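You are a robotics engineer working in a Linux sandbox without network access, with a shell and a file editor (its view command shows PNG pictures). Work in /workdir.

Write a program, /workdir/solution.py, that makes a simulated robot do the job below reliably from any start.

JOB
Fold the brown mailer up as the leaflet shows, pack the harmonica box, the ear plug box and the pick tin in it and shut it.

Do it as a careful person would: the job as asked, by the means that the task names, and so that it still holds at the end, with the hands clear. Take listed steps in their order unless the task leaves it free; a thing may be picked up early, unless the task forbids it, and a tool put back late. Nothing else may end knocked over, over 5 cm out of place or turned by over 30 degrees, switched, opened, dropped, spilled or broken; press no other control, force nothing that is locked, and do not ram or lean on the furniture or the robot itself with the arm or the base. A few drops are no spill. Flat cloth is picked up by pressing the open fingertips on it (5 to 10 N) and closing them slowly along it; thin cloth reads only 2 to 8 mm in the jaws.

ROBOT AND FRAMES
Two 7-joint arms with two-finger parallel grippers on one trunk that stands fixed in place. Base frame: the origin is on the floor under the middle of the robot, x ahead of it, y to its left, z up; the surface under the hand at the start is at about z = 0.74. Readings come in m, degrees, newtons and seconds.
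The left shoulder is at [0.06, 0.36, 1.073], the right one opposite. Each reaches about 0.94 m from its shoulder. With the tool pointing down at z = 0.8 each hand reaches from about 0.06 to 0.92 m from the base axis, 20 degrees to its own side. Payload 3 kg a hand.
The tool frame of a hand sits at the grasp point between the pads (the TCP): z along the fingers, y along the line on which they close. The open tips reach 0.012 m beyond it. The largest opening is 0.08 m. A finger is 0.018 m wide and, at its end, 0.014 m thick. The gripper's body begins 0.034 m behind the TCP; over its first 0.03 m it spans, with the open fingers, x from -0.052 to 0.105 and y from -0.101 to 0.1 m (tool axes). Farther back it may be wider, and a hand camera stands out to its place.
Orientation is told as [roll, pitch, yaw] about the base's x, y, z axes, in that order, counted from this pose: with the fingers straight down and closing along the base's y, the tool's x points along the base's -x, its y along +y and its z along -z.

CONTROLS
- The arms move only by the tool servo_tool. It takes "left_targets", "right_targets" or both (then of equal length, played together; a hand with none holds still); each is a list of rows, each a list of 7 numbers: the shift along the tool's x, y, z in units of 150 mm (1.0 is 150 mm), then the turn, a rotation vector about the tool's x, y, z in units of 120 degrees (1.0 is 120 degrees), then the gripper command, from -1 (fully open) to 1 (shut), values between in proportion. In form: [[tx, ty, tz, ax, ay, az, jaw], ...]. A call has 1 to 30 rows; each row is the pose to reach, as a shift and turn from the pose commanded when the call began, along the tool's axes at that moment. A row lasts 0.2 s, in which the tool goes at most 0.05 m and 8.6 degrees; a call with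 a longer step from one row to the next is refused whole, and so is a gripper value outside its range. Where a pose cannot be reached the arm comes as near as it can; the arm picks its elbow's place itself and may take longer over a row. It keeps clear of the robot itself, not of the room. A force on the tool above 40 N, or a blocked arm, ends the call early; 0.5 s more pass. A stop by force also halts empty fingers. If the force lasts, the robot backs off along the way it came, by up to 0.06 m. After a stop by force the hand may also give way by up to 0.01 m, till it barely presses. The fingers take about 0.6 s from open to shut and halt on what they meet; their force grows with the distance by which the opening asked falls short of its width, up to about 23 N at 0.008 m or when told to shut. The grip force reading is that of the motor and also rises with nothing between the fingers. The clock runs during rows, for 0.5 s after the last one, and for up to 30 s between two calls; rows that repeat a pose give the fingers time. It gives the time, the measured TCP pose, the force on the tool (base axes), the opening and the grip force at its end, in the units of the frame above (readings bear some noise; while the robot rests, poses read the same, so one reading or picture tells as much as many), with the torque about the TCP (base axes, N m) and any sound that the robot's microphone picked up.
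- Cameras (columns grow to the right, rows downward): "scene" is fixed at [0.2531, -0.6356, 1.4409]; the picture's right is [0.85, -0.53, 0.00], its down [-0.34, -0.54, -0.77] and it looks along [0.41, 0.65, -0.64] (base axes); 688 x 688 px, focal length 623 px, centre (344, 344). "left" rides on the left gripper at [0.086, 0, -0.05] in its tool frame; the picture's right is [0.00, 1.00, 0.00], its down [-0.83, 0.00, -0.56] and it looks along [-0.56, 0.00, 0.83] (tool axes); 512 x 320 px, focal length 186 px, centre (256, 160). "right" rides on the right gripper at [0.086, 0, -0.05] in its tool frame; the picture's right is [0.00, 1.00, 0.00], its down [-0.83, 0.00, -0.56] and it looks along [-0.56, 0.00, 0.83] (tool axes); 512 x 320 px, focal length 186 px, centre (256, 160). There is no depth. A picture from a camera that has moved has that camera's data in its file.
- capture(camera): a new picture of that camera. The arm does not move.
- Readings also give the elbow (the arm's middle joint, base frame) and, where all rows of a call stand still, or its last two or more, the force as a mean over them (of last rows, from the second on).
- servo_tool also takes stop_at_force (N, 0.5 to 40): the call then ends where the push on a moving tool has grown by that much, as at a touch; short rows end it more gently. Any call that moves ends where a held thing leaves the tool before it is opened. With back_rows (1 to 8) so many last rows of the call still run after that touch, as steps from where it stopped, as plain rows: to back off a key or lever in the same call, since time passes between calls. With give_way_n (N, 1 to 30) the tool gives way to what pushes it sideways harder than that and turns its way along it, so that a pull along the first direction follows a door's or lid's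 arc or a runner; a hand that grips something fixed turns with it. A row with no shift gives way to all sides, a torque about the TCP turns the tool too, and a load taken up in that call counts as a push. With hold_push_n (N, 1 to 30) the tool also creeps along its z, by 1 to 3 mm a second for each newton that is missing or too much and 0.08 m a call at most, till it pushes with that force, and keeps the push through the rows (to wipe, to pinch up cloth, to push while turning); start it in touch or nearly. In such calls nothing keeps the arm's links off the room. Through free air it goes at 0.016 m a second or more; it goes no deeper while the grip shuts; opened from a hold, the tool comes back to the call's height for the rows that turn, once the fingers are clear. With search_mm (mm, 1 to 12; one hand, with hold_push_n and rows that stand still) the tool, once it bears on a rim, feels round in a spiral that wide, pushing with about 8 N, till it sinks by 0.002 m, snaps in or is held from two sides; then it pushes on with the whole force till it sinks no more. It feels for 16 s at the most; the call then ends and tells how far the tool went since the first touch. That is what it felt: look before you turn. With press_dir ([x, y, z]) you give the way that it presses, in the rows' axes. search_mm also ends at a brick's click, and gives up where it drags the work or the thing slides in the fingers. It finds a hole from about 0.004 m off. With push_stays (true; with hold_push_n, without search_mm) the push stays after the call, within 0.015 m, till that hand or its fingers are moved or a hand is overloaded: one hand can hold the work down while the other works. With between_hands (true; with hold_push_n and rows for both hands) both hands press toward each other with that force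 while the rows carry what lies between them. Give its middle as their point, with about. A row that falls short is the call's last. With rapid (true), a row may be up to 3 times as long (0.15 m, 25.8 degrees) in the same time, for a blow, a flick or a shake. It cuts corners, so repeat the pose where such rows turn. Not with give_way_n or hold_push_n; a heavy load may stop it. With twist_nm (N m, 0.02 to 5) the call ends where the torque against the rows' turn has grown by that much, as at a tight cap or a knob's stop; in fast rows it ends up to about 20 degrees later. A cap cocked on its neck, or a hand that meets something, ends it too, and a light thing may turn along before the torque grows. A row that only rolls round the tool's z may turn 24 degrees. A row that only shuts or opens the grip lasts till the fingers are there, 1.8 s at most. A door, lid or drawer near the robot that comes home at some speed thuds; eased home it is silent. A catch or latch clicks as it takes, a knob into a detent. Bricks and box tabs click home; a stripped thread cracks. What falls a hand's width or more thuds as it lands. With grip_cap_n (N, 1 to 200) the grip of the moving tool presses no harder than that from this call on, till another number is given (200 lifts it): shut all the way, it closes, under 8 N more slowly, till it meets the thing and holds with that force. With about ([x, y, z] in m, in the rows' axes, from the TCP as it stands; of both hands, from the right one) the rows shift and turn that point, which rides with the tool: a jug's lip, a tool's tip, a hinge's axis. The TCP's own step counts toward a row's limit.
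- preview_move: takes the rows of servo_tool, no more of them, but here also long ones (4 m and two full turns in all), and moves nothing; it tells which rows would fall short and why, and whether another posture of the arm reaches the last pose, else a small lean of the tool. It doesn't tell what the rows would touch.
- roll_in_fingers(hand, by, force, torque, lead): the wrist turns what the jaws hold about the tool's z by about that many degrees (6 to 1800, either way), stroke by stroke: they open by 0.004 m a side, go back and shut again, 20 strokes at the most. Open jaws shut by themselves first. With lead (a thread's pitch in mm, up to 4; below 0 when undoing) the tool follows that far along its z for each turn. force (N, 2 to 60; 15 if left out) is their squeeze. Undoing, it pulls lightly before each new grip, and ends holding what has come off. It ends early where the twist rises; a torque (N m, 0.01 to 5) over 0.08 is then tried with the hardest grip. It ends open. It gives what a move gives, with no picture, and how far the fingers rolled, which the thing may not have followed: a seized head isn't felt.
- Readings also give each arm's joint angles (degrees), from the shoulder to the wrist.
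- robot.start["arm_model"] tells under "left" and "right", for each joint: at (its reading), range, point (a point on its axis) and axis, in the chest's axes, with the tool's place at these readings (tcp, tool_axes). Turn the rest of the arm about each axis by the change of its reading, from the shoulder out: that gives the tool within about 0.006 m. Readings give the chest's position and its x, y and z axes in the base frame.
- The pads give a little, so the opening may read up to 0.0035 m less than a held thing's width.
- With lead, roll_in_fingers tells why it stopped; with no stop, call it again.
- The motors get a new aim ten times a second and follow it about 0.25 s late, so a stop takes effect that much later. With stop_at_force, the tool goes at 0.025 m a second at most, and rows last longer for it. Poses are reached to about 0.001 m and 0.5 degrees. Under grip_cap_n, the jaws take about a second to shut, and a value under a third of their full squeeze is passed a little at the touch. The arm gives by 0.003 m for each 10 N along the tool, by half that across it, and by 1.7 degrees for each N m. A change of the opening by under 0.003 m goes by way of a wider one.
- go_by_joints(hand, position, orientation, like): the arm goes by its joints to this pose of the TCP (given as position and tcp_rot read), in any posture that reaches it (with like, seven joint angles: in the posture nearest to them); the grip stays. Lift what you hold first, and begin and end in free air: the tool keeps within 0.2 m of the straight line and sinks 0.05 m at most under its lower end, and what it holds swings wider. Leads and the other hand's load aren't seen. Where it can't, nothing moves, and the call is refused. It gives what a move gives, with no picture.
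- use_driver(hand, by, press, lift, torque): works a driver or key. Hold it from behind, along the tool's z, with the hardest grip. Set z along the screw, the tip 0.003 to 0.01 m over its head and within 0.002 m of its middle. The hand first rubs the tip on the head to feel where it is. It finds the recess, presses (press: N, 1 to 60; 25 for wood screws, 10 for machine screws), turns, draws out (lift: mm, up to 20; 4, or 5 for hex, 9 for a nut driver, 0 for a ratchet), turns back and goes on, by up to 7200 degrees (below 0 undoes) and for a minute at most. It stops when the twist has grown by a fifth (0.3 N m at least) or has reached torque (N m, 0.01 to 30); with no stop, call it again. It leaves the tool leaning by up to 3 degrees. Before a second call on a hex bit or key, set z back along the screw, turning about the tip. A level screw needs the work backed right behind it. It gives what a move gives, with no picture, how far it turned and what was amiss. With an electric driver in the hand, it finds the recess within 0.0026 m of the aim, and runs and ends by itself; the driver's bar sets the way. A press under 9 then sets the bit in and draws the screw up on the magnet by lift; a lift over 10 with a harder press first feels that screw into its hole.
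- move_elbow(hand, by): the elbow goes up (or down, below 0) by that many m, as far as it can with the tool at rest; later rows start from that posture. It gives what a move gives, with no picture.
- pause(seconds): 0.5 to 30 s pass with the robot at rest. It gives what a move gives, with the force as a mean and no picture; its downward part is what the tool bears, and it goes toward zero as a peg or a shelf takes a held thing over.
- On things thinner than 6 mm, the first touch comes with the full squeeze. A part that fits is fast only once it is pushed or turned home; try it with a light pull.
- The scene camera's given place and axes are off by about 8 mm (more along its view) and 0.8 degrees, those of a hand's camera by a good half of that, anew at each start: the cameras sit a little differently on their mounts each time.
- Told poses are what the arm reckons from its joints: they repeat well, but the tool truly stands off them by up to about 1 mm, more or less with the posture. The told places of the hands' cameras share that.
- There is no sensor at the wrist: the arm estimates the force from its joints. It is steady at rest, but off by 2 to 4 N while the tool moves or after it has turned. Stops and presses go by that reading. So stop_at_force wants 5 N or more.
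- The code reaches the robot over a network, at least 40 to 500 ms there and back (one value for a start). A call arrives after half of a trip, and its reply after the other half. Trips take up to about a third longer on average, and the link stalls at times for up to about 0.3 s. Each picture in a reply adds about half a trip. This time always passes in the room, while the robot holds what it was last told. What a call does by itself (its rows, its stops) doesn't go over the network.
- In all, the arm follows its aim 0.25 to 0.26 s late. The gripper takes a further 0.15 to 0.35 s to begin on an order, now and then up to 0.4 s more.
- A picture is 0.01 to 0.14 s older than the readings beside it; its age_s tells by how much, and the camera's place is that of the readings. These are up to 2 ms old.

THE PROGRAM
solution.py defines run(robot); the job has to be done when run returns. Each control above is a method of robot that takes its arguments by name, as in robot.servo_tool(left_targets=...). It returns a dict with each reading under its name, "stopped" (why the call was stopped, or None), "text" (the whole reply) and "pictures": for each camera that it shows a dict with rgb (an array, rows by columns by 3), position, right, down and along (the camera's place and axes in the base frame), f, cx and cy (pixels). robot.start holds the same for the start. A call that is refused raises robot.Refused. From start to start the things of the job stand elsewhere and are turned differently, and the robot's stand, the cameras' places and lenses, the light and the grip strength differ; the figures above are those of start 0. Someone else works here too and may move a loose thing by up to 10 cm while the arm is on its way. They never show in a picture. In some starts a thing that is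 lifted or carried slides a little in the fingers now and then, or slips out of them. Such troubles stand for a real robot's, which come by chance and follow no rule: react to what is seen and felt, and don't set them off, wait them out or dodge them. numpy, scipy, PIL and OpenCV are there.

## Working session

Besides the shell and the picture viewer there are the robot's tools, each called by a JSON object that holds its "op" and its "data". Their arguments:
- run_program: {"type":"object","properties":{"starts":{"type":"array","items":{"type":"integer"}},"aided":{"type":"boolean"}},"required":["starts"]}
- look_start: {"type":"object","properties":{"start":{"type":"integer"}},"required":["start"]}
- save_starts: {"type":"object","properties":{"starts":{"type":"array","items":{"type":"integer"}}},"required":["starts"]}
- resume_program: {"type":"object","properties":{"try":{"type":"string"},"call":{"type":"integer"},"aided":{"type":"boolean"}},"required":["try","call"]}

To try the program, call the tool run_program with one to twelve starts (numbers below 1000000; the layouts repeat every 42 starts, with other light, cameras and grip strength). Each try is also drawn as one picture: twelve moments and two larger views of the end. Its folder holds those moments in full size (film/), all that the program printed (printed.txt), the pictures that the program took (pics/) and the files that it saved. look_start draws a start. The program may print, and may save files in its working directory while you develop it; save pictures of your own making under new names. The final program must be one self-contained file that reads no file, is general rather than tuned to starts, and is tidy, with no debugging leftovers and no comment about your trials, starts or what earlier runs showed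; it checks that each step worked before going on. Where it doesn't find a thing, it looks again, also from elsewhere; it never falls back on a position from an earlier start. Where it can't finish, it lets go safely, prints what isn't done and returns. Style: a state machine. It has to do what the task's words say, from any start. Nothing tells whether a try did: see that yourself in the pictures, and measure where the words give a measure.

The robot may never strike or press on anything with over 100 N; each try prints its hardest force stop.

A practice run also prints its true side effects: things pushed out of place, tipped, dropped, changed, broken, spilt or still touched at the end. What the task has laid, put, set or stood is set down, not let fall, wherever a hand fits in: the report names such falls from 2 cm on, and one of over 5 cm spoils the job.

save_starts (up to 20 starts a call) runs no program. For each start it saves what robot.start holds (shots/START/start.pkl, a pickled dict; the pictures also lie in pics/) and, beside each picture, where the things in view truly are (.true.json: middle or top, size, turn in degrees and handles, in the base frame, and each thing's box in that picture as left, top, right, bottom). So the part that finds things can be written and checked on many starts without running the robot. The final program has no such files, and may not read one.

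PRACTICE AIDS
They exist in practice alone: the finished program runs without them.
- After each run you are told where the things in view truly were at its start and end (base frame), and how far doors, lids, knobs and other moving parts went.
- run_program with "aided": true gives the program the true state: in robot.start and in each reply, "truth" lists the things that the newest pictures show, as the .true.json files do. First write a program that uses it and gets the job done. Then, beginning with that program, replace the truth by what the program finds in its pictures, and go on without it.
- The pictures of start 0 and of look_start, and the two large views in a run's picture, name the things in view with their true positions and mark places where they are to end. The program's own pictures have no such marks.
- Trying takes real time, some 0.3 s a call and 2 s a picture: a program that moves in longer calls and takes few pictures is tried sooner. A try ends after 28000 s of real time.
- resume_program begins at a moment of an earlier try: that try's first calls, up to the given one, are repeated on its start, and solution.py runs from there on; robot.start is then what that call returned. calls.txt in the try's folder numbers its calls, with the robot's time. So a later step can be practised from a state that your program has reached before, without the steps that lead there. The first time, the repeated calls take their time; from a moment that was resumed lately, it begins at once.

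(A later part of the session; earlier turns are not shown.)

```bash
cd /workdir && cat dev/e4.py && cat dev/sim.py && cat dev/ls.py dev/last.sh dev/tools.py
```

```text
def side(s,lean,cam=1):
    """body along X, leaning outward on side s; cam=1: camera inward/up, -1 outward"""
    return rx(-s*lean)@rz(90*s*cam)@R0
def tips(gap,which=(1,-1)):
    return np.array([(x,f*(gap/2+y),12.) for f in which for x in(-8.7,8.7) for y in(0,13.5)])
class Job:
    def __init__(s,robot):
        s.A=A=Arms(Rec(robot)); s.robot=robot; s.locate()
    def locate(s): s.c,s.M=frame(s.A)
    def ang(s,n): return s.A.T['brown mailer '+{v:k for k,v in SH.items()}[n]]['now']
    def way(s,p,R,at=(0,0,12),gap=None,**k):
        return Way(s.c+s.M@(np.array(p,float)-R@np.array(at,float)),s.M@R,gap,**k)
    def low(s,p,R,gap,**k):
        """tip centre over p[:2], lowest point at p[2]"""
        dz=(tips(gap)@R.T)[:,2].min()-(R@[0,0,12.])[2]
        return s.way((p[0],p[1],p[2]-dz),R,gap=gap,**k)
    def hold(s,h,x,y,R,gap,z=3,depth=6):
        s.A.go(h,s.low((x,y,z+100),R,gap),s.low((x,y,z+8),R,gap,v=25),free=True)
        s.A.go(h,s.low((x,y,z+2),R,gap,v=3),s.low((x,y,z-depth),R,gap,v=1.5)); log(s.A,'hold',h[0])
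    def up(s,h,dz=130):
        A=s.A; A.go(h,Way(A.p[h]+[0,0,10],v=5),Way(A.p[h]+[0,0,dz],v=30),free=True)
    def front(s):
        A=s.A
        A.go('left',s.way((0,45,150),rz(-90)@R0))
        s.hold('left',25,40,ry(10)@rz(-179)@R0,60)
        R=side(-1,15,-1); y=-72; L=lambda x,z,**k:s.low((x-13.5,y,z),R,0,**k)
        A.go('right',L(-133,100),L(-133,9,v=25),free=True)
        A.go('right',L(-133,3,v=3),L(-133,-.3,v=1),L(-120.5,-.3,v=2),*[L(-47-73*cosd(a),73*sind(a),v=4) for a in range(4,33,4)]); log(A,'lift','r')
        A.go('right',L(-130,25,v=6),L(-130,2,v=6),L(-120,2,v=3),*[L(-47-73*cosd(a),73*sind(a)-9,v=6) for a in range(15,66,10)]); log(A,'lift2','r')
        A.go('right',L(-100,50,v=8),L(-100,42,v=8),*[L(-49-60*cosd(a)-1.5*sind(a),1.5+60*sind(a)-1.5*cosd(a),v=9) for a in list(range(60,131,10))+[138]]); log(A,'over','r')
        A.go('right',*[L(-49-60*cosd(a),1.5+60*sind(a),v=12) for a in range(130,50,-15)]); s.up('right'); log(A,'rel','r')
        s.up('left'); A.go('left',s.way((0,200,180),rz(-90)@R0),s.way((0,200,180),R0))
    def ear(s,sd,f):
        """f=-1 front, +1 back"""
        A=s.A; h='left' if sd>0 else 'right'; R=side(sd,62); z=25; xh=f*(49+z/np.tan(np.radians(s.ang('FW' if f<0 else 'BW'))))
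        def P(e,rho,corner,**k):
            return s.way((xh-f*(rho*sind(e)-1.5*cosd(e))+f*corner*13.5,sd*(84.8+rho*cosd(e)+1.5*sind(e)),z),R,at=(8.7,0,12),gap=0,**k)
        A.go(h,s.way((f*80,sd*160,120),R,gap=0),s.way((f*80,sd*150,z),R,at=(8.7,0,12),v=25),P(-15,33,1,v=15),free=True)
        A.go(h,*[P(e,33,1,v=7) for e in (0,20,40,60,80)],P(85,32,-1,v=7)); log(A,'ear90',h[0])
        A.go(h,*[P(e,30,-1,v=6) for e in (100,120,140,155)]); log(A,'ear135',h[0])
        A.go(h,*[P(e,30,-1,v=10) for e in (130,100,60)],s.way((0,sd*160,60),R),s.way((0,sd*200,150),R)); log(A,'rel',h[0])
    def roll(s,sd):
        A=s.A; h='left' if sd>0 else 'right'; x=-20
        L=lambda y,z,**k:s.way((x,sd*y,z),R0,at=(0,-sd*13.5,12),gap=0,**k)
        A.go(h,L(250,100),L(250,9,v=25),free=True)
        A.go(h,L(250,3,v=3),L(250,-.3,v=1),L(237,-.3,v=2),*[L(162+74.5*cosd(a),74.5*sind(a),v=4) for a in range(5,61,5)]); log(A,'lift',h[0])
        A.go(h,L(245,35,v=8),L(245,5,v=8),*[L(162+74.5*cosd(a),74.5*sind(a)-17,v=8) for a in range(20,81,10)],*[L(165+57*cosd(a)+1.5*sind(a),1.5+a/30+57*sind(a)-1.5*cosd(a),v=8) for a in range(90,171,10)],L(108,9,v=4)); log(A,'flat',h[0])
        A.go(h,*[L(165+57*cosd(a),8+57*sind(a),v=15) for a in range(165,50,-15)],L(200,100)); log(A,'rel',h[0])
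        R=side(sd,15,-1); x=0
        L=lambda y,z,**k:s.way((x,sd*y,z),R,at=(-8.7,0,12),gap=0,**k)
        A.go(h,L(190,100),L(190,12,v=25),free=True)
        A.go(h,L(175,5.5,v=3),L(164,5.5,v=2)); log(A,'touch',h[0])
        A.go(h,*[L(88+76*cosd(a)-4*sind(a),1.5+76*sind(a)+4*cosd(a),v=4) for a in range(5,46,5)]); log(A,'lift',h[0])
        A.go(h,L(175,30,v=8),L(175,6,v=8),*[L(88+76*cosd(a),76*sind(a)-15,v=7) for a in range(17,88,10)],L(90,60,v=4)); log(A,'up',h[0])
        A.go(h,*[L(90+60*cosd(a),60*sind(a),v=12) for a in range(75,29,-15)],L(165,35),L(165,130)); log(A,'rel',h[0])
        def G(a,r,lean,gap,**k): return s.way((0,sd*(88.2+r*cosd(a)+1.5*sind(a)),1.5+r*sind(a)-1.5*cosd(a)),rx(-sd*lean)@R0,at=(0,sd*gap/2,12),gap=gap,**k)
        A.go(h,G(45,130,35,80),G(32,80,35,80,v=20),G(32,60,35,80,v=10),free=True)
        A.go(h,*[G(a,58,35,80,v=7) for a in (45,60,75,90)]); log(A,'up2',h[0])
        A.go(h,*[G(90,r,l,g,v=7,rows=2) for r,l,g in ((58,30,70),(55,22,62),(52,14,56),(48,7,50),(42,0,45),(36,0,40))]); log(A,'down',h[0])
        A.go(h,*[G(90,33,0,g,v=7,rows=2) for g in (34,28,22,16,12,10)],Way(gap=0,rows=4)); log(A,'pinch',h[0])
        A.go(h,Way(gap=30,rows=3)); log(A,'open',h[0]); s.up(h)
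def run(robot,shot=None):
    J=Job(robot); A=J.A
    if shot: A.shot=shot
    Rd=ry(30)@R0
    A.move(right=[Way([450,-250,1050],R0,0)],left=[Way(campose(J.c+J.M@[-60,60,170],Rd),Rd)],free=True)
    A.snap('left'); print(angs(A,True))
    J.front(); J.locate()
    J.hold('right',0,-125,side(-1,15,-1),55)
    J.ear(1,-1); J.locate()
    J.roll(1); A.snap('scene'); A.snap('left')
"""My own rough stand-in for the robot, for planning motions."""
import numpy as np, mujoco, cv2, sys, pickle
from scipy.spatial.transform import Rotation as Rot
from scipy.spatial import ConvexHull
sys.path.insert(0,'/workdir/dev')
import tools
R0=np.diag([-1.,1.,-1.])
def rmat(v): return Rot.from_rotvec(v).as_matrix()
def rvec(R): return Rot.from_matrix(R).as_rotvec()
def rect(x0,x1,y0,y1): return [(x0,y0),(x1,y0),(x1,y1),(x0,y1)]
# name: parent, pivot, axis, crease length, outline
PAN={'base':(None,(0,0),None,0,rect(-49,49,-88.2,88.2)),
 'FW':('base',(-49,0),(0,1,0),170,rect(-123,-49,-86,86)),
 'BW':('base',(49,0),(0,-1,0),170,rect(49,122.1,-86,86)),
 'LID':('BW',(122.1,0),(0,-1,0),154,rect(122.1,216.6,-78,78)),
 'TF':('LID',(216.6,0),(0,-1,0),144,[(216.6,-72),(257,-72),(275,-65),(282,-47),(282,47),(275,65),(257,72),(216.6,72)])}
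for n,s in(('L',1),('R',-1)):
    m=lambda P,sx=1:[(sx*x,s*y) for x,y in P]
    ear=[(52.5,84.8),(119.5,84.8),(119,104),(104,129),(56,129),(52.5,125)]
    PAN[n+'FE']=('FW',(-86,s*84.8),(s,0,0),67,m(ear,-1))
    PAN[n+'BE']=('BW',(86,s*84.8),(s,0,0),67,m(ear))
    PAN[n+'O']=('base',(0,s*88.2),(s,0,0),100,m(rect(-50.5,50.5,88.2,161.3)))
    PAN[n+'T']=(n+'O',(0,s*161.3),(s,0,0),92,m(rect(-46,46,161.3,168.1)))
    PAN[n+'I']=(n+'T',(0,s*168.1),(s,0,0),92,m([(-46,168.1),(46,168.1),(43,239.3),(-43,239.3)]))
    PAN[n+'W']=('LID',(168,s*77.2),(s,0,0),84,m([(126,77.2),(209,77.2),(186,140.5),(165,140.5),(146,121),(133,100)]))
LONG={'FW':'front wall','BW':'back wall','LID':'lid','TF':'tuck flap'}
for n,w in(('L','left'),('R','right')):
    LONG.update({n+'FE':w+' front ear',n+'BE':w+' back ear',n+'O':w+' outer wall',n+'T':w+' wall top',n+'I':w+' inner wall',n+'W':w+' lid wing'})
def slab(P,t=1.5): return np.array([(x,y,z) for x,y in P for z in(-t,t)],float)
def stack(L): return np.array([(sx*x,y,z) for z,x,y0,y1 in L for sx in(-1,1) for y in(y0,y1)],float)
def cyl(r,z0,z1,n=12): return np.array([(r*np.cos(a),r*np.sin(a),z) for a in np.arange(n)*2*np.pi/n for z in(z0,z1)])
def box(c,h,R=np.eye(3)): return np.array([(a,b,d) for a in(-1,1) for b in(-1,1) for d in(-1,1)])*h@R.T+c
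Rs=rmat([0,np.radians(55),0])
HAND={'body':stack([(-34,17,-92,92),(-40,21,-101,100),(-85,26,-103,100),(-104,31,-96,70)]),'l7':cyl(44,-108,-290),
 'pilot':stack([(-108,22,-88,0),(-140,22,-88,0)]),
 'cam':box([86,0,-50],[14,14,14],Rs),'stalk':box([52,0,-74],[5,5,35],Rs)}
FING={'tip':stack([(12,8.7,0,13.5),(-6,8.8,0,14.5)]),'root':stack([(-6,8.8,8,14.5),(-27,10.5,17,26),(-36,10.5,17,26)])}
ITEMS={'harmonica box':(106,32,22,.08,(40,70,170)),'ear plug box':(68,48,18,.03,(40,150,70)),'pick tin':(61,37,17,.03,(200,40,40))}
class Refused(Exception): pass
def fk(mod,q):
    R=np.eye(3); t=np.zeros(3); P=[];Ax=[]
    for p,a,d in zip(mod['point'],mod['axis'],np.radians(np.array(q)-mod['at'])):
        p=np.array(p);a=np.array(a); P.append(R@p+t); Ax.append(R@a)
        r=rmat(a*d); t=t+R@(p-r@p); R=R@r
    o=np.array([0,0,1.073])
    return R@mod['tcp']+t+o,R@np.array(mod['tool_axes']).T,np.array(P)+o,np.array(Ax)
def ik(mod,q,p,R):
    rg=np.array(mod['range']); q=np.array(q,float); mid=rg.mean(1); hw=(rg[:,1]-rg[:,0])/2
    for it in range(40):
        t,Rc,P,Ax=fk(mod,q); e=np.r_[p-t,0.3*rvec(R@Rc.T)]
        if it>1 and np.abs(e).max()<3e-4: break
        J=np.vstack([np.cross(Ax,t-P).T,0.3*Ax.T]); Ji=J.T@np.linalg.inv(J@J.T+1e-4*np.eye(6))
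        u=(q-mid)/hw; g=-(0.02*u*[0,0,1,0,.5,0,0]+0.08*u**7) if it<3 else 0*u
        q=np.clip(q+np.clip(np.degrees(Ji@e+(np.eye(7)-Ji@J)@g),-12,12),rg[:,0],rg[:,1])
    return q,np.linalg.norm(e)
class Sim:
    Refused=Refused
    def __init__(s,start=1,pose=None,mu_f=1.0,mu_c=0.4,mu_t=0.4,kk=1.0,angles=None,lock=(),items=True):
        T=tools.truth(start); st=tools.start(start); s.mod=st['arm_model']; s.kk=kk
        s.meshes={}; s.col={}
        def geom(name,V,col,cls,mass=None):
            s.meshes[name]=V/1000; s.col[name]=col
            return f'<geom name="{name}" type="mesh" mesh="{name}" class="{cls}"'+(f' mass="{mass}"' if mass else '')+'/>'
        def body(n):
            par,pv,ax,L,P=PAN[n]; V=slab(P)-[*pv,0]
            g=geom(n,V,(190,145,95),'card',max(ConvexHull(P).volume*0.5e-6,5e-4))+''.join(body(k) for k in PAN if PAN[k][0]==n)
            if par is None: return g
            d=(np.array(pv)-PAN[par][1])/1000
            return f'<body name="{n}" pos="{d[0]} {d[1]} 0"><joint name="{n}" axis="{ax[0]} {ax[1]} {ax[2]}" range="-60 136" damping="{L*3e-5}" armature="2e-5" frictionloss="{L*3e-5}"/>{g}</body>'
        if pose is None: pose=(*T['brown mailer']['centre'][:2],T['brown mailer']['yaw']+90)
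        sh=np.array(T.get('folded blue baby shirt',{'centre':[.545,-.295,.77]})['centre']); s.off=off=sh-[.545,-.295,.77]
        x=f'<body name="base" pos="{pose[0]} {pose[1]} 0.7415" euler="0 0 {pose[2]}"><freejoint name="base"/>{body("base")}</body>'
        s.boxes={}
        def sbox(n,c,h,col,cls='table',e=''):
            s.boxes[n]=np.array(h); s.col[n]=col
            return f'<geom name="{n}" type="box" pos="{c[0]} {c[1]} {c[2]}" size="{h[0]} {h[1]} {h[2]}" class="{cls}" {e}/>'
        x+='<geom name="table" type="plane" pos="0 0 0.74" size="2 2 .1" class="table"/>'
        x+=sbox('tabletop',off+[.655,-.3,.72],[.3,.73,.0195],(225,195,130),e='contype="0" conaffinity="0"')
        x+=sbox('shirts',off+[.55,-.295,.76],[.093,.083,.02],(70,120,170))+sbox('leaflet',off+[.775,-.225,.873],[.004,.21,.15],(230,230,230),e='euler="0 28 0"')
        x+=sbox('roomwall',off+[1.0,0,1.2],[.02,1,.46],None)
        for n,(a,b,c,m,col) in ITEMS.items():
            if items and n in T:
                t=T[n]; x+=f'<body name="{n}" pos="{t["centre"][0]} {t["centre"][1]} {0.74+c/2000}" euler="0 0 {t["yaw"]}"><freejoint name="{n}"/>'+sbox(n,[0,0,0],np.array([a,b,c])/2000,col,'card',f'mass="{m}"')+'</body>'
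        eq=''
        for h in('left','right'):
            H=h[0]; p=st[h+'_position']
            x+=f'<body name="{h}" pos="{p[0]} {p[1]} {p[2]}" quat="0 0 1 0" gravcomp="1"><freejoint name="{h}"/><inertial pos="0 0 0" mass="3" diaginertia=".03 .03 .03"/>'
            for k,V in HAND.items(): x+=geom(H+'.'+k,V,(50,50,50) if k in('cam','stalk') else (225,225,240) if h=='left' else (240,225,225),'hand')
            for sg,f in((1,'p'),(-1,'m')):
                x+=f'<body name="{H}{f}" gravcomp="1"><joint name="{H}{f}" type="slide" axis="0 {sg} 0" range="0 0.0402" damping="60" armature="0.3"/>'+''.join(geom(f'{H}.{k}{f}',V*[1,sg,1],(60,60,60) if k=='tip' else (170,170,170),'finger',.01) for k,V in FING.items())+'</body>'
            x+='</body>'; eq+=f'<joint joint1="{H}p" joint2="{H}m" solref="0.004 1"/>'
            x+=f'<body name="{H}w" mocap="true" pos="0 {2 if H=="l" else -2} 2">'+geom(H+'.wrist',cyl(50,-55,55),(200,200,200),'arm'+H)+'</body>'
            x+=f'<body name="{H}f" mocap="true" pos="1 {2 if H=="l" else -2} 2">'+geom(H+'.fore',cyl(55,0,390),(200,200,200),'arm'+H)+'</body>'
        ex=''.join(f'<exclude body1="{a}" body2="{b}"/>' for h in('left','right') for a,b in((h[0]+'p',h[0]+'m'),(h,h[0]+'w'),(h,h[0]+'f')))
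        xml=f'''<mujoco><option timestep="0.002" integrator="implicitfast" cone="elliptic" impratio="5" noslip_iterations="0"/>
<default><geom solref="0.005 1" solimp="0.97 0.995 0.001"/><default class="card"><geom friction="{mu_c}"/></default><default class="table"><geom friction="{mu_t}" priority="1"/></default>
<default class="hand"><geom friction="0.6" priority="2"/></default><default class="arml"><geom friction="0.6"/></default><default class="armr"><geom friction="0.6"/></default><default class="finger"><geom friction="{mu_f}" priority="2"/></default></default>
<asset>{''.join(f'<mesh name="{n}" vertex="{" ".join("%.5f"%v for v in V.ravel())}"/>' for n,V in s.meshes.items())}</asset>
<worldbody>{x}</worldbody><contact>{ex}</contact><equality>{eq}{''.join(f'<connect name="{n}lock" body1="{n}I" body2="base" anchor="0 {sg*.073} 0" active="false" solref="0.02 1"/>' for n,sg in(("L",1),("R",-1)))}</equality></mujoco>'''
        s.m=m=mujoco.MjModel.from_xml_string(xml); s.d=d=mujoco.MjData(m)
        for n,sg in(('L',1),('R',-1)): m.eq_data[m.eq(n+'lock').id,3:6]=[0,sg*.0814,0]
        s.names=[n for n in PAN if n!='base']; s.jid=[m.joint(n).id for n in s.names]; s.qa=m.jnt_qposadr[s.jid]; s.L=np.array([PAN[n][3] for n in s.names]); s.mx=np.zeros(16)
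        for n,v in (angles or {}).items():
            i=s.names.index(n); v=v if isinstance(v,tuple) else (v,v/.6+14); d.qpos[s.qa[i]]=np.radians(v[0]); s.mx[i]=v[1]
        for n in lock: d.eq_active[m.eq(n+'lock').id]=1
        s.cmd={h:[np.array(st[h+'_position']),R0.copy(),0.08] for h in('left','right')}; s.q={h:np.array(s.mod[h]['at']) for h in s.cmd}; s.cap={h:23 for h in s.cmd}
        s.F={h:np.zeros(3) for h in s.cmd}; s.con={}; s.sound=[]; s.frames=[]
        s.hid={h:(m.body(h).id,m.jnt_dofadr[m.joint(h).id],m.jnt_qposadr[m.joint(h[0]+'p').id],m.jnt_dofadr[m.joint(h[0]+'p').id]) for h in s.cmd}
        for h,(b,v,_,_) in s.hid.items(): m.dof_damping[v:v+3]=250; m.dof_damping[v+3:v+6]=2
        s.gn=[m.geom(i).name for i in range(m.ngeom)]
        mujoco.mj_forward(m,d); s.play({},0.3); s.con={}; s.start=s.reply(); s.start['arm_model']=s.mod
    def play(s,tg,dur):
        m,d=s.m,s.d; n=max(1,int(round(dur/0.004))); a={h:[c[0].copy(),c[1].copy(),c[2]] for h,c in s.cmd.items()}
        qs={}; dq=np.zeros(3); f6=np.zeros(6)
        for h in s.cmd:
            t=tg.get(h,a[h]); q0=np.roll(Rot.from_matrix(a[h][1]).as_quat(),1); q1=np.roll(Rot.from_matrix(t[1]).as_quat(),1)
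            qs[h]=(a[h][0],t[0]-a[h][0],q0,q1*np.sign(q0@q1)-q0,t[2]); s.cmd[h]=list(t)
            if h in tg or d.time==0:
                s.q[h],e=ik(s.mod[h],s.q[h],t[0],t[1])
                if e>2e-3: s.con[(h,'UNREACH')]=max(s.con.get((h,'UNREACH'),0),e*1000)
                _,_,P,Ax=fk(s.mod[h],s.q[h])
                for k,z in(('w',Ax[5]),('f',P[3]-P[5])):
                    i=m.body(h[0]+k).mocapid[0]; d.mocap_pos[i]=P[5]; mujoco.mju_quatZ2Vec(d.mocap_quat[i],z/np.linalg.norm(z))
        for i in range(n):
            u=(i+1)/n
            for h,(p0,dp,q0,dqq,g) in qs.items():
                b,v,fq,fv=s.hid[h]; R=d.xmat[b].reshape(3,3); e=p0+dp*u-d.xpos[b]; z=R[:,2]
                F=6600*e-3300*z*(z@e); s.F[h]=-F+250*d.qvel[v:v+3]; q=q0+dqq*u; mujoco.mju_normalize4(q); mujoco.mju_subQuat(dq,q,d.xquat[b])
                d.qfrc_applied[v:v+3]=F; d.qfrc_applied[v+3:v+6]=34*dq
                d.qfrc_applied[fv:fv+2]=min(23,max(-s.cap[h],2900*((g if g>1e-4 else -.008)-d.qpos[fq]-d.qpos[fq+1])))
                m.dof_damping[fv:fv+2]=max(60,abs(d.qfrc_applied[fv])/0.067)
            if i%5==0:
                th=np.degrees(d.qpos[s.qa]); s.mx=np.maximum(s.mx,th)
                m.qpos_spring[s.qa]=np.radians(0.6*np.maximum(0,s.mx-14)); m.jnt_stiffness[s.jid]=s.kk*s.L/170*np.interp(s.mx,[15,60],[.3,.17])
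                for k,sg in(('L',1),('R',-1)):
                    e=m.eq(k+'lock').id
                    if not d.eq_active[e]:
                        B=d.body(k+'I'); Z=d.body('base'); tip=(B.xpos+B.xmat.reshape(3,3)[:,1]*sg*.073-Z.xpos)@Z.xmat.reshape(3,3)
                        if abs(tip[1]*sg-.0814)<.0012 and tip[2]<.0015: d.eq_active[e]=1; s.sound.append('click')
                tot={}
                for j in range(d.ncon):
                    g1,g2=d.contact.geom[j]; k=tuple(sorted((s.gn[g1],s.gn[g2])))
                    if 'table' in k and '.' not in k[0]: continue
                    mujoco.mj_contactForce(m,d,j,f6); tot[k]=tot.get(k,0)+f6[0]
                for k,f in tot.items(): s.con[k]=max(s.con.get(k,0),f)
            mujoco.mj_step(m,d,2)
    def reply(s,stopped=None):
        d=s.d; r={'stopped':stopped,'text':'t: 0'+('\n'+stopped if stopped else '')+''.join('\nsound: '+x for x in s.sound),'t':d.time,'pictures':{}}
        if s.sound: r['sound']='a click'
        s.sound=[]
        for h,(b,v,fq,fv) in s.hid.items():
            r[h+'_position']=d.xpos[b].round(4).tolist(); r[h+'_tcp_rot']=Rot.from_matrix(d.xmat[b].reshape(3,3)@R0).as_euler('xyz',degrees=True).round(2).tolist()
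            r[h+'_wrist_force']=s.F[h].round(1).tolist(); r[h+'_grip_width']=d.qpos[fq]+d.qpos[fq+1]; r[h+'_joint angles']=s.q[h].round(1).tolist(); r[h+'_grasp_force']=max(0,-d.qfrc_applied[fv])
        R=d.body('base').xmat.reshape(3,3)
        T=[{'name':'brown mailer','centre':d.body('base').xpos.tolist(),'yaw':np.degrees(np.arctan2(R[1,0],R[0,0]))-90,'tilt':int(round(np.degrees(np.arccos(min(1,R[2,2])))))}]
        T+=[{'name':'brown mailer '+LONG[n],'now':float(np.degrees(d.qpos[a]))} for n,a in zip(s.names,s.qa)]
        for n in ITEMS:
            if n in s.boxes:
                R=d.body(n).xmat.reshape(3,3); T.append({'name':n,'centre':d.body(n).xpos.tolist(),'yaw':np.degrees(np.arctan2(R[1,0],R[0,0])),'tilt':int(round(np.degrees(np.arccos(min(1,R[2,2])))))})
        r['truth']=T; r['contacts']=' '.join(f'{a}~{b}:{f:.0f}' for (a,b),f in s.con.items() if f>(.3 if '.' in a+b else 2)); s.con={}
        return r
    def servo_tool(s,left_targets=None,right_targets=None,stop_at_force=None,grip_cap_n=None):
        P={h:np.array(x) for h,x in(('left',left_targets),('right',right_targets)) if x}; a={h:list(s.cmd[h]) for h in P}; F0=dict(s.F); stop=None
        if grip_cap_n:
            for h in P: s.cap[h]=min(23,grip_cap_n)
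        for i in range(len(next(iter(P.values())))):
            tg={h:[a[h][0]+a[h][1]@x[i,:3]*.15,a[h][1]@rmat(np.radians(x[i,3:6]*120)),(1-x[i,6])*.04] for h,x in P.items()}
            mv=max(np.linalg.norm(tg[h][0]-s.cmd[h][0])+np.linalg.norm(rvec(tg[h][1].T@s.cmd[h][1])) for h in P); dg=max(abs(tg[h][2]-s.cmd[h][2]) for h in P)
            s.play(tg,max(0.2,dg/.08*.7) if mv<1e-6 else 0.2)
            for h in s.cmd:
                if np.linalg.norm(s.F[h])>40 or (stop_at_force and h in P and np.linalg.norm(s.F[h]-F0[h])>stop_at_force): stop=f'stopped in row {i+1} ({h} hand): force; commanded pose'
            if stop:
                for h in P: b=s.hid[h][0]; s.cmd[h][:2]=s.d.xpos[b].copy(),s.d.xmat[b].reshape(3,3).copy()
                break
        s.play({},0.3); return s.reply(stop)
    def pause(s,seconds): s.play({},min(seconds,1)); return s.reply()
    def capture(s,camera): r=s.reply(); r['pictures']={camera:None}; return r
    def polys(s,skip=('fore',)):
        if not hasattr(s,'faces'):
            s.faces={n:(V,faces(V)) for n,V in {**s.meshes,**{n:box([0,0,0],h) for n,h in s.boxes.items()}}.items()}
        out=[]
        for n,(V,F) in s.faces.items():
            if s.col[n] is None or n[2:] in skip: continue
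            o=s.d.geom(n) if n in s.boxes else s.d.body(int(s.m.geom(n).bodyid[0])); Wd=V@o.xmat.reshape(3,3).T+o.xpos
            out+=[(Wd[f],s.col[n]) for f in F]
        return out
    def shot(s,label,views=((180,15),(90,10),(215,45)),span=.42,size=330,at=(0,0,.1)):
        B=s.d.body('base'); R=B.xmat.reshape(3,3); a=np.degrees(np.arctan2(R[1,0],R[0,0])); P=s.polys()
        for k,(az,el) in enumerate(views): s.frames.append((render(P,B.xpos+R@at,az+a,el,span,size),label if k==0 else ''))
    def save(s,cols=6,path='/workdir/v/a.png'): tools.sheet([f for f,_ in s.frames],cols,path,[l for _,l in s.frames])
def faces(V):
    H=ConvexHull(V); out=[]; seen=[]
    for e in H.equations:
        if any(np.abs(e-q).max()<1e-5 for q in seen): continue
        seen.append(e); i=np.where(np.abs(V@e[:3]+e[3])<1e-7)[0]; c=V[i]-V[i].mean(0); u=c[0]; w=np.cross(e[:3],u)
        out.append(i[np.argsort(np.arctan2(c@w,c@u))])
    return out
def render(polys,at,az,el,span,size):
    az,el=np.radians([az,el]); e=np.array([np.cos(az)*np.cos(el),np.sin(az)*np.cos(el),np.sin(el)]); r=np.array([-np.sin(az),np.cos(az),0]); C=np.array([r,np.cross(r,e),-e])
    im=np.full((size,size,3),255,'u1'); zb=np.full((size,size),1e9); Y,X=np.mgrid[:size,:size]
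    for P,col in polys:
        Q=(P-at)@C.T*size/span+[size/2,size/2,0]; n=np.cross(Q-Q.mean(0),np.roll(Q,-1,0)-Q.mean(0)).sum(0); n/=np.linalg.norm(n)+1e-12
        if n[2]>-1e-3: continue
        mk=np.zeros((size,size),'u1'); q=np.round(Q[:,:2]).astype('i4'); cv2.fillConvexPoly(mk,q,1); cv2.polylines(mk,[q],True,2); y,x=np.nonzero(mk)
        z=np.clip(Q[0,2]-(n[0]*(x-Q[0,0])+n[1]*(y-Q[0,1]))/n[2],Q[:,2].min(),Q[:,2].max()); ok=z<zb[y,x]; y,x=y[ok],x[ok]; zb[y,x]=z[ok]
        im[y,x]=np.outer(np.where(mk[y,x]==2,.45,1),np.array(col)*(.7+.3*abs(n@[.3,.5,.81])))
    return im
def load(*files):
    g={'__name__':'sol'}; exec(compile(''.join(open('/workdir/dev/'+f).read() for f in files),'sol','exec'),g)
    import builtins; g['print']=builtins.print; return g
import sys,os; sys.path.insert(0,'/workdir/dev'); os.chdir('/workdir/tmp')
from sim import *
f=sys.argv[1].split(','); kw=eval('dict(%s)'%sys.argv[2]); tags=sys.argv[3].split(',') if len(sys.argv)>3 else []
g=load('base.py',*f); S=Sim(**kw)
try: g['run'](S,lambda t:S.shot(t) if t in tags else None)
finally:
    if S.frames: S.save()
cd /workdir; cat $(ls -dv runs/* | tail -1)/log.txt | cut -c1-260
import pickle,json,glob,numpy as np,cv2
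from PIL import Image
def proj(pic,P):
    d=np.asarray(P,float)-pic['position']; z=d@pic['along']
    return np.stack([pic['cx']+pic['f']*(d@pic['right'])/z,pic['cy']+pic['f']*(d@pic['down'])/z],-1),z
def ortho(pic,c,a,xr,yr,res,z=0.743):
    xs=np.arange(xr[1],xr[0],-res); ys=np.arange(yr[1],yr[0],-res)
    X,Y=np.meshgrid(xs,ys,indexing='ij')
    P=np.stack([c[0]+np.cos(a)*X-np.sin(a)*Y,c[1]+np.sin(a)*X+np.cos(a)*Y,0*X+z],-1)
    uv,d=proj(pic,P); uv[d<0]=-9
    return cv2.remap(pic['rgb'],(uv[...,0]-.5).astype('f4'),(uv[...,1]-.5).astype('f4'),cv2.INTER_CUBIC)
def truth(s):
    T={}
    for f in glob.glob(f'/workdir/shots/{s}/pics/*.true.json'):
        for t in json.load(open(f))['things']: T[t['name']]=t
    return T
def start(s): return pickle.load(open(f'/workdir/shots/{s}/start.pkl','rb'))
def loadpic(path):
    p={k:(np.array(v) if isinstance(v,list) else v) for k,v in json.load(open(path[:-4]+'.json')).items()}
    p['rgb']=np.array(Image.open(path).convert('RGB')); return p
def sheet(ims,cols,path='/workdir/v/a.png',labels=None):
    h=max(i.shape[0] for i in ims); w=max(i.shape[1] for i in ims)
    rows=-(-len(ims)//cols); out=np.zeros((rows*h,cols*w,3),'u1')
    for k,i in enumerate(ims):
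        i=np.ascontiguousarray(i).copy()
        if labels: cv2.putText(i,str(labels[k]),(3,14),0,0.5,(0,0,0),3); cv2.putText(i,str(labels[k]),(3,14),0,0.5,(255,255,0),1)
        out[k//cols*h:k//cols*h+i.shape[0],k%cols*w:k%cols*w+i.shape[1]]=i
    Image.fromarray(out).save(path)
def recs(run):
    out=[]
    with open(run+'/rec.pkl','rb') as f:
        while True:
            try: out.append(pickle.load(f))
            except EOFError: return out
def lastrun(k=-1): return sorted(glob.glob('/workdir/runs/*'),key=lambda s:int(s.split('/')[-1].split('_')[0]))[k]
```

```bash
cd /workdir && cat dev/base.py
```

```text
import numpy as np, pickle
from scipy.spatial.transform import Rotation as Rot
np.set_printoptions(precision=4,suppress=True,linewidth=200)
R0=np.diag([-1.,1.,-1.])
HANDS=('left','right')
def rot_of(rpy): return Rot.from_euler('xyz',rpy,degrees=True).as_matrix()@R0
def rpy_of(R): return Rot.from_matrix(R@R0.T).as_euler('xyz',degrees=True)
def rvec(R): return Rot.from_matrix(R).as_rotvec()
def rmat(v): return Rot.from_rotvec(v).as_matrix()
def rx(d): return rmat([np.radians(d),0,0])
def ry(d): return rmat([0,np.radians(d),0])
def rz(d): return rmat([0,0,np.radians(d)])
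def sind(a): return np.sin(np.radians(a))
def cosd(a): return np.cos(np.radians(a))
class Way:
    """A waypoint: TCP (mm, base frame), tool axes, jaw gap (mm), mm per row."""
    def __init__(s,p=None,R=None,gap=None,v=40.,w=8.,rows=1):
        s.p=None if p is None else np.array(p,float); s.R=R; s.gap=gap; s.v=v; s.w=w; s.rows=rows
class Arms:
    def __init__(s,robot):
        s.r=robot; s.last=dict(robot.start); s.p={}; s.R={}; s.gap={}; s.cov={}; s.T={}; s.n=0; s.con={}; s.shot=lambda tag:None
        for h in HANDS:
            s.sync(h); s.gap[h]=float(np.clip(s.last[h+'_grip_width']*1000,0,80))
        s.note(robot.start)
    def note(s,rep):
        s.last.update(rep)
        for x in rep.get('contacts','').replace(' box','').replace(' plug','').replace(' tin','').split():
            k,f=x.split(':'); s.con[k]=max(s.con.get(k,0),float(f))
        for t in (rep.get('truth') or []): s.T[t['name']]=t
    def contacts(s): o=' '.join(f'{k}:{f:.0f}' for k,f in s.con.items()); s.con={}; return o
    def meas(s,h): return np.array(s.last[h+'_position'])*1000,rot_of(s.last[h+'_tcp_rot'])
    def force(s,h): return np.array(s.last[h+'_wrist_force'])
    NOISE=np.diag([.55**2]*3+[np.radians(.15)**2]*3)
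    def sync(s,h): s.p[h],s.R[h]=s.meas(h); s.cov[h]=2*s.NOISE
    def track(s,h,p,R,free):
        F=np.eye(6); F[:3,3:]=np.cross(np.eye(3),s.p[h]-p)
        s.cov[h]=F@s.cov[h]@F.T+s.NOISE*0.003; s.p[h],s.R[h]=p,R
        pm,Rm=s.meas(h); e=np.r_[pm-p,rvec(Rm@R.T)]
        if free and np.linalg.norm(s.force(h))<7:
            K=s.cov[h]@np.linalg.inv(s.cov[h]+s.NOISE); d=K@e
            s.p[h]=p+d[:3]; s.R[h]=rmat(d[3:])@R; s.cov[h]=(np.eye(6)-K)@s.cov[h]
    def rows(s,P):
        rows={h:[] for h in P}; cur={h:(s.p[h],s.R[h],s.gap[h]) for h in P}
        for i in range(max(len(x) for x in P.values())):
            nxt={}; k=1
            for h,x in P.items():
                w=x[i] if i<len(x) and x[i] is not None else Way()
                nxt[h]=tuple(c if n is None else n for c,n in zip(cur[h],(w.p,w.R,w.gap)))
                k=max(k,w.rows,int(np.ceil(max(np.linalg.norm(nxt[h][0]-cur[h][0])/w.v,np.degrees(np.linalg.norm(rvec(cur[h][1].T@nxt[h][1])))/w.w)-1e-6)))
            for h in P:
                (p0,Ra,g0),(p1,Rb,g1)=cur[h],nxt[h]; rv=rvec(Ra.T@Rb)
                rows[h]+=[(p0+(p1-p0)*j/k,Ra@rmat(rv*j/k),g1) for j in range(1,k+1)]
            cur=nxt
        return rows
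    def move(s,left=None,right=None,free=False,**kw):
        P={h:x for h,x in zip(HANDS,(left,right)) if x}
        rows=s.rows(P); N=len(next(iter(rows.values())))
        for a in range(0,N,30):
            args={h+'_targets':[[*map(float,s.R[h].T@(p-s.p[h])/150),*map(float,np.degrees(rvec(s.R[h].T@R))/120),float(1-g/40)] for p,R,g in rows[h][a:a+30]] for h in P}
            rep=s.r.servo_tool(**args,**kw); s.note(rep); s.n+=1
            for h in P:
                p,R,s.gap[h]=rows[h][min(a+29,N-1)]; s.track(h,p,R,free)
            extra=[l for l in rep['text'].split('\n') if not l.startswith(('t:','left_','right_','chest','left joints','right joints','stops so far'))]
            if extra: print('NOTE',s.n,extra)
            if rep['stopped'] or 'commanded pose' in rep['text']:
                for h in P: s.sync(h)
                break
        return rep
    def go(s,h,*ways,**kw): return s.move(**{h:list(ways)},**kw)
    def snap(s,cam,name=None):
        rep=s.r.capture(camera=cam); s.note(rep); s.n+=1
        return rep['pictures'][cam]
    def pause(s,t): s.note(s.r.pause(seconds=t)); s.n+=1
SH={'front wall':'FW','back wall':'BW','lid':'LID','tuck flap':'TF','left front ear':'LFE','left back ear':'LBE','right front ear':'RFE','right back ear':'RBE','left outer wall':'LO','left wall top':'LT','left inner wall':'LI','right outer wall':'RO','right wall top':'RT','right inner wall':'RI','left lid wing':'LW','right lid wing':'RW'}
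def angs(A,allz=False):
    T={t['name']:t for t in A.last.get('truth',[])}
    o=' '.join(f"{v}={T['brown mailer '+k]['now']:.0f}" for k,v in SH.items() if 'brown mailer '+k in T and (allz or abs(T['brown mailer '+k]['now'])>1.5))
    m=T.get('brown mailer')
    return o+(f" | {m['centre'][0]*1000:.0f} {m['centre'][1]*1000:.0f} {m['centre'][2]*1000:.0f} y{m['yaw']+90:.0f} t{m['tilt']}" if m else '')
def frame(A):
    c=np.array(A.T['brown mailer']['centre'])*1000; c[2]=740
    return c,rz(A.T['brown mailer']['yaw']+90)
def f1(v): return ' '.join(f'{x:.1f}' for x in v)
def f0(v): return ' '.join(f'{x:.0f}' for x in v)
def log(A,tag='',hands='lr'):
    o=f"{A.n} {tag} t={A.last['t']:.0f}"
    for h in HANDS:
        if h[0] in hands: o+=f" {h[0].upper()} e[{f1(A.meas(h)[0]-A.p[h])}] F[{f0(A.force(h))}] w{A.last[h+'_grip_width']*1000:.0f}"
    print(o,'::',angs(A),A.contacts()); A.shot(tag)
import builtins
_lf=open('log.txt','w')
def print(*a,**k): builtins.print(*a,**k,file=_lf,flush=True)
class Rec:
    def __init__(s,r): s._r=r; s.start=r.start; s.Refused=r.Refused; s._f=open('rec.pkl','wb'); s._w('start',{},r.start)
    def _w(s,n,k,rep): pickle.dump((n,k,{a:b for a,b in rep.items() if a!='pictures'}),s._f); s._f.flush()
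    def __getattr__(s,n):
        def f(**k):
            rep=getattr(s._r,n)(**k); s._w(n,k,rep); return rep
        return f
def campose(p,R): return np.array(p)-R@np.array([86,0,-50.])
```

View /workdir/start0/pics/000_scene.png

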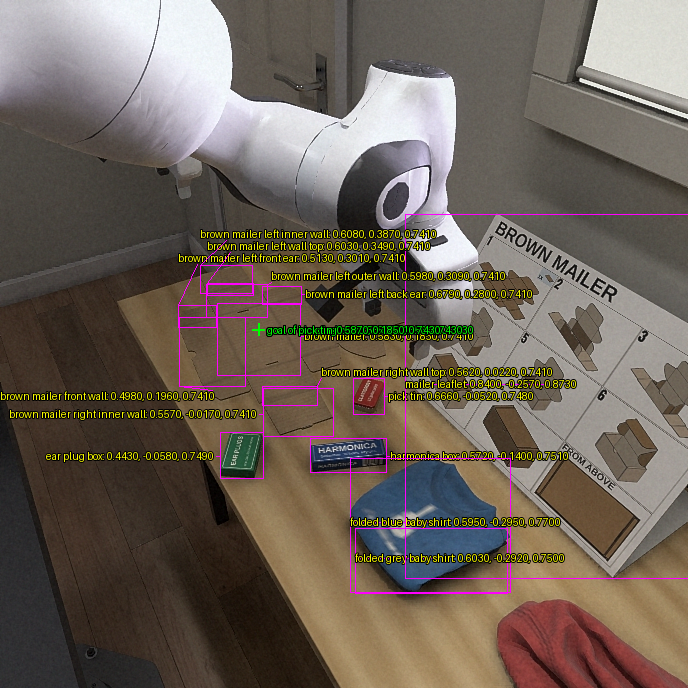

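```bash
cd /workdir && sed -i 's/for e in (100,120,140,155)/for e in (100,120,135,145)/; s/J.hold(.right.,0,-125,side(-1,15,-1),55)/J.hold("right",0,-145,side(-1,22,-1),55)/' dev/e4.py && python3 dev/ls.py e4.py start=7 2>&1 | cut -c1-250 && cat dev/base.py dev/e4.py > solution.py
```

```text
FW=0 BW=-0 LID=0 TF=-0 LFE=0 LBE=0 RFE=-0 RBE=0 LO=0 LT=-0 LI=0 RO=0 RT=-0 RI=0 LW=0 RW=0 | 610 136 741 y-1 t0
5 hold t=10 L e[0.2 -0.0 5.7] F[-2 0 19] w60 ::  | 610 136 741 y-1 t0 base~l.tipp:11 base~l.tipm:8
7 lift t=20 R e[-0.4 -0.0 0.1] F[-3 -0 0] w-2 :: FW=30 | 611 136 741 y-0 t0 base~l.tipp:11 base~l.tipm:8 r.tipp~table:3 r.tipm~table:7 FW~r.tipm:6
8 lift2 t=26 R e[-0.3 0.0 -0.0] F[-2 0 0] w-2 :: FW=64 | 612 135 741 y0 t0 base~l.tipp:11 base~l.tipm:8 FW~r.tipm:7
9 over t=31 R e[-0.2 -0.2 1.2] F[-1 -0 4] w-2 :: FW=131 | 614 135 741 y1 t0 base~l.tipp:12 base~l.tipm:8 FW~r.tipm:20
11 rel t=35 R e[0.0 0.0 -0.1] F[-0 -0 0] w-2 :: FW=70 | 614 135 741 y2 t0 base~l.tipp:11 base~l.tipm:8 FW~r.tipm:3
15 hold t=46 R e[-0.0 -0.7 5.6] F[-0 2 20] w55 :: FW=70 RT=2 | 614 135 741 y2 t0 base~l.tipp:11 base~l.tipm:8 RO~r.tipp:13 RO~r.tipm:13
17 ear90 t=54 L e[-0.1 0.3 0.1] F[-0 1 0] w-2 :: FW=77 LFE=85 RT=2 | 616 135 741 y1 t0 RO~r.tipp:13 RO~r.tipm:13 LFE~l.tipm:2
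18 ear135 t=55 L e[0.0 1.8 0.5] F[1 6 1] w-2 :: FW=67 LFE=140 RT=2 | 614 134 742 y2 t0 LFE~l.tipm:1 RO~r.tipp:12 RO~r.tipm:12 LFE~l.tipp:6
19 rel t=58 L e[0.0 -0.1 -0.0] F[-0 0 0] w-2 :: FW=70 LFE=76 RT=2 | 614 134 741 y2 t0 LFE~l.tipp:5 RO~r.tipp:12 RO~r.tipm:13 LFE~l.tipm:0
22 lift t=70 L e[0.0 0.3 0.7] F[-0 2 2] w-2 :: FW=70 LFE=76 LT=15 LI=46 RT=2 | 614 132 741 y2 t0 RO~r.tipp:12 RO~r.tipm:12 l.tipp~table:1 l.tipm~table:7 LI~l.tipm:8
24 flat t=80 L e[1.3 0.5 11.8] F[8 1 39] w-2 :: FW=72 LFE=81 LT=79 LI=88 RT=2 | 614 131 741 y2 t0 LI~l.tipm:11 RO~r.tipp:12 RO~r.tipm:11 LI~l.rootm:4 LFE~LI:2 LFE~l.body:38
25 rel t=82 L e[-0.0 -0.0 -0.1] F[-0 0 0] w-2 :: FW=70 LFE=76 LT=39 LI=45 RT=2 | 614 131 741 y2 t0 LFE~l.body:38 LI~l.tipm:2 RO~r.tipp:11 RO~r.tipm:11
27 touch t=88 L e[-0.0 0.5 0.2] F[-0 3 0] w-2 :: FW=70 LFE=76 LT=47 LI=45 RT=2 | 613 131 741 y2 t0 RO~r.tipp:11 RO~r.tipm:11 LI~l.tipp:2 LI~l.tipm:1
28 lift t=92 L e[-0.0 0.3 0.2] F[0 2 0] w-2 :: FW=70 LFE=76 LO=43 LT=47 LI=46 RT=2 | 613 131 741 y2 t0 LI~l.tipp:2 LI~l.tipm:1 RO~r.tipp:11 RO~r.tipm:11 LT~l.tipp:1 LT~l.tipm:1
29 up t=98 L e[-0.0 0.3 0.3] F[0 1 0] w-2 :: FW=68 LFE=88 LO=86 LT=40 LI=45 RT=2 | 613 130 741 y2 t0 LT~l.tipp:3 LT~l.tipm:2 LI~l.tipp:1 LI~l.tipm:0 RO~r.tipp:11 RO~r.tipm:11 LO~l.tipp:2
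30 rel t=100 L e[0.0 -0.0 -0.0] F[-0 0 0] w-2 :: FW=70 LFE=76 LO=42 LT=40 LI=45 RT=2 | 613 130 741 y2 t0 LO~l.tipp:1 RO~r.tipp:11 RO~r.tipm:11 LT~l.tipp:0
32 up2 t=107 L e[0.0 1.2 1.3] F[1 5 4] w82 :: FW=68 LFE=86 LO=83 LT=8 LI=60 RT=2 | 613 130 741 y2 t0 RO~r.tipp:11 RO~r.tipm:11 LI~l.tipm:14 LO~l.tipp:18
33 down t=109 L e[0.3 -2.4 3.5] F[2 -16 11] w63 :: FW=67 LFE=83 LO=78 LT=16 LI=112 RT=2 | 614 130 742 y2 t0 LFE~LO:13 LO~l.tipp:28 LI~l.tipm:31 RO~r.tipp:12 RO~r.tipm:15 LT~l.tipp:12 LFE~LI:59
34 pinch t=113 L e[0.1 -2.6 -0.5] F[1 -17 -2] w56 :: FW=61 LFE=84 LBE=4 LO=82 LT=25 LI=114 RO=-16 RT=11 LW=4 | 613 143 748 y2 t5 LFE~LO:30 LFE~LI:65 LO~l.tipp:18 LI~l.tipm:41 RO~r.tipp:15 RO~r.tipm:16 LI~l.body:12 RT~r.tipm:11 RT~r.tipp:6
35 open t=114 L e[0.0 -1.4 -0.5] F[-0 -9 -1] w54 :: FW=60 LFE=85 LBE=5 LO=83 LT=26 LI=117 RO=-17 RT=11 LW=4 | 613 144 749 y2 t5 LFE~LO:24 LFE~LI:40 LO~l.tipp:21 LI~l.body:15 LI~l.tipm:32 RO~r.tipp:4 RT~r.tipp:12 RT~r.tipm:12
```

{"op": "run_program", "data": {"starts": [7], "aided": true}}

```text
start 7: the program crashed; ended at 58 s after 18 calls; force stops 0; side effects: mailer right side is still touched; picture: runs/012_start7/film.png
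truly, at the start (base frame, m): brown mailer middle [0.61, 0.136, 0.741], turned -91.0 degrees; harmonica box middle [0.559, -0.185, 0.751], turned -11.0 degrees; brown mailer inside top [0.614, 0.136, 0.743], turned -91.0 degrees; ear plug box middle [0.47, -0.102, 0.749], turned 80.0 degrees; pick tin middle [0.672, -0.17, 0.748], turned -82.0 degrees; brown mailer left front ear middle [0.527, 0.243, 0.741], turned to -0.0 degrees (shut 90.0, open 0.0); folded blue baby shirt middle [0.595, -0.345, 0.77], turned -89.0 degrees; brown mailer left outer wall middle [0.612, 0.261, 0.741], turned to -0.0 degrees (shut 90.0, open 0.0); brown mailer front wall middle [0.525, 0.137, 0.741], turned to -0.0 degrees (shut 90.0, open 0.0); brown mailer left wall top middle [0.612, 0.301, 0.741], turned to 0.0 degrees (shut 90.0, open 0.0); folded grey baby shirt middle [0.603, -0.342, 0.75], turned -91.0 degrees; mailer leaflet middle [0.825, -0.285, 0.873], turned -89.0 degrees; brown mailer left inner wall middle [0.612, 0.34, 0.741], turned to 0.0 degrees (shut 90.0, open 0.0); brown mailer left back ear middle [0.695, 0.242, 0.741], turned to 0.0 degrees (shut 90.0, open 0.0); brown mailer back wall middle [0.696, 0.135, 0.741], turned to -0.0 degrees (shut 90.0, open 0.0); brown mailer right inner wall middle [0.609, -0.068, 0.741], turned to 0.0 degrees (shut 90.0, open 0.0)
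truly, at the end (base frame, m): brown mailer middle [0.612, 0.135, 0.742], turned -90.0 degrees; harmonica box middle [0.559, -0.185, 0.751], turned -11.0 degrees; brown mailer inside top [0.616, 0.135, 0.743], turned -90.0 degrees; brown mailer right wall top middle [0.612, -0.03, 0.741], turned to 0.6 degrees (shut 90.0, open 0.0); brown mailer right outer wall middle [0.612, 0.01, 0.741], turned to -0.1 degrees (shut 90.0, open 0.0); brown mailer right inner wall middle [0.612, -0.069, 0.742], turned to -0.0 degrees (shut 90.0, open 0.0); brown mailer right back ear middle [0.696, 0.028, 0.742], turned to 0.0 degrees (shut 90.0, open 0.0); brown mailer right front ear middle [0.528, 0.029, 0.742], turned to 0.0 degrees (shut 90.0, open 0.0); brown mailer back wall middle [0.698, 0.135, 0.742], turned to 0.0 degrees (shut 90.0, open 0.0); brown mailer front wall middle [0.527, 0.135, 0.742], turned to 0.7 degrees (shut 90.0, open 0.0); brown mailer right lid wing middle [0.78, 0.031, 0.742], turned to -0.0 degrees (shut 90.0, open 0.0); brown mailer lid middle [0.782, 0.134, 0.742], turned to -0.0 degrees (shut 90.0, open 0.0); brown mailer left back ear middle [0.696, 0.241, 0.742], turned to 0.1 degrees (shut 90.0, open 0.0); brown mailer left front ear middle [0.528, 0.242, 0.742], turned to 0.0 degrees (shut 90.0, open 0.0); brown mailer left outer wall middle [0.612, 0.26, 0.742], turned to 0.2 degrees (shut 90.0, open 0.0); brown mailer tuck flap middle [0.862, 0.134, 0.742], turned to 0.0 degrees (shut 90.0, open 0.0)
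truly, parts that move: brown mailer left front ear turns from 90 (shut) to 0 (open) degrees: -0 at the start, -0 to -0 on the way, 0 at the end; brown mailer left outer wall turns from 90 (shut) to 0 (open) degrees: -0 at the start, -0 to 0.5 on the way, 0.2 at the end; brown mailer front wall turns from 90 (shut) to 0 (open) degrees: -0 at the start, -0 to 0.8 on the way, 0.7 at the end; brown mailer left wall top turns from 90 (shut) to 0 (open) degrees: 0 at the start, 0 to 0 on the way, -0 at the end; brown mailer left inner wall turns from 90 (shut) to 0 (open) degrees: 0 at the start, 0 to 0 on the way, -0 at the end; brown mailer left back ear turns from 90 (shut) to 0 (open) degrees: 0 at the start, 0 to 0.1 on the way, 0.1 at the end; brown mailer back wall turns from 90 (shut) to 0 (open) degrees: -0 at the start, -0 to 0.1 on the way, 0 at the end; brown mailer right inner wall turns from 90 (shut) to 0 (open) degrees: 0 at the start, 0 to 0 on the way, -0 at the end
Traceback (most recent call last):
  File "solution.py", line 170, in run
    J.ear(1,-1); J.locate()
    ~~~~~^^^^^^
  File "solution.py", line 138, in ear
    A.go(h,s.way((f*80,sd*160,120),R,gap=0),s.way((f*80,sd*150,z),R,at=(8.7,0,12),v=25),P(-15,33,1,v=15),free=True)
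    ~~~~^^^^^^^^^^^^^^^^^^^^^^^^^^^^^^^^^^^^^^^^^^^^^^^^^^^^^^^^^^^^^^^^^^^^^^^^^^^^^^^^^^^^^^^^^^^^^^^^^^^^^^^^^^^
  File "solution.py", line 69, in go
    def go(s,h,*ways,**kw): return s.move(**{h:list(ways)},**kw)
                                   ~~~~~~^^^^^^^^^^^^^^^^^^^^^^^
  File "solution.py", line 60, in move
    rep=s.r.servo_tool(**args,**kw); s.note(rep); s.n+=1
  File "solution.py", line 98, in f
    rep=getattr(s._r,n)(**k); s._w(n,k,rep); return rep
Refused: row 1 steps farther than a row can; nothing moved
```

```bash
/workdir/dev/last.sh
```

```text
FW=-0 BW=-0 LID=-0 LFE=-0 LBE=0 RFE=-0 LO=-0 LT=0 LI=0 RO=-0 LW=0 | 610 136 741 y-1 t0
5 hold t=11 L e[1.0 0.5 5.7] F[-2 -6 17] w60 ::  | 611 136 741 y-1 t0 
7 lift t=22 R e[-0.4 0.2 0.4] F[2 -2 -1] w0 ::  | 612 135 741 y0 t0 
8 lift2 t=28 R e[-0.1 -0.3 0.3] F[2 -2 -1] w0 ::  | 612 135 741 y0 t0 
9 over t=33 R e[0.3 0.2 -0.0] F[2 -3 1] w0 ::  | 612 135 741 y0 t0 
11 rel t=38 R e[-0.1 -0.3 -0.1] F[2 -2 0] w0 ::  | 612 135 741 y0 t0 
15 hold t=50 R e[0.3 0.9 6.3] F[0 -2 13] w55 ::  | 612 135 742 y0 t0 
NOTE 17 ["left hand out of reach, approached as far as the arm can: row 8 (row 8: the arm would meet the robot's body; short by 0.013 m and 0.0 degrees)"]
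```

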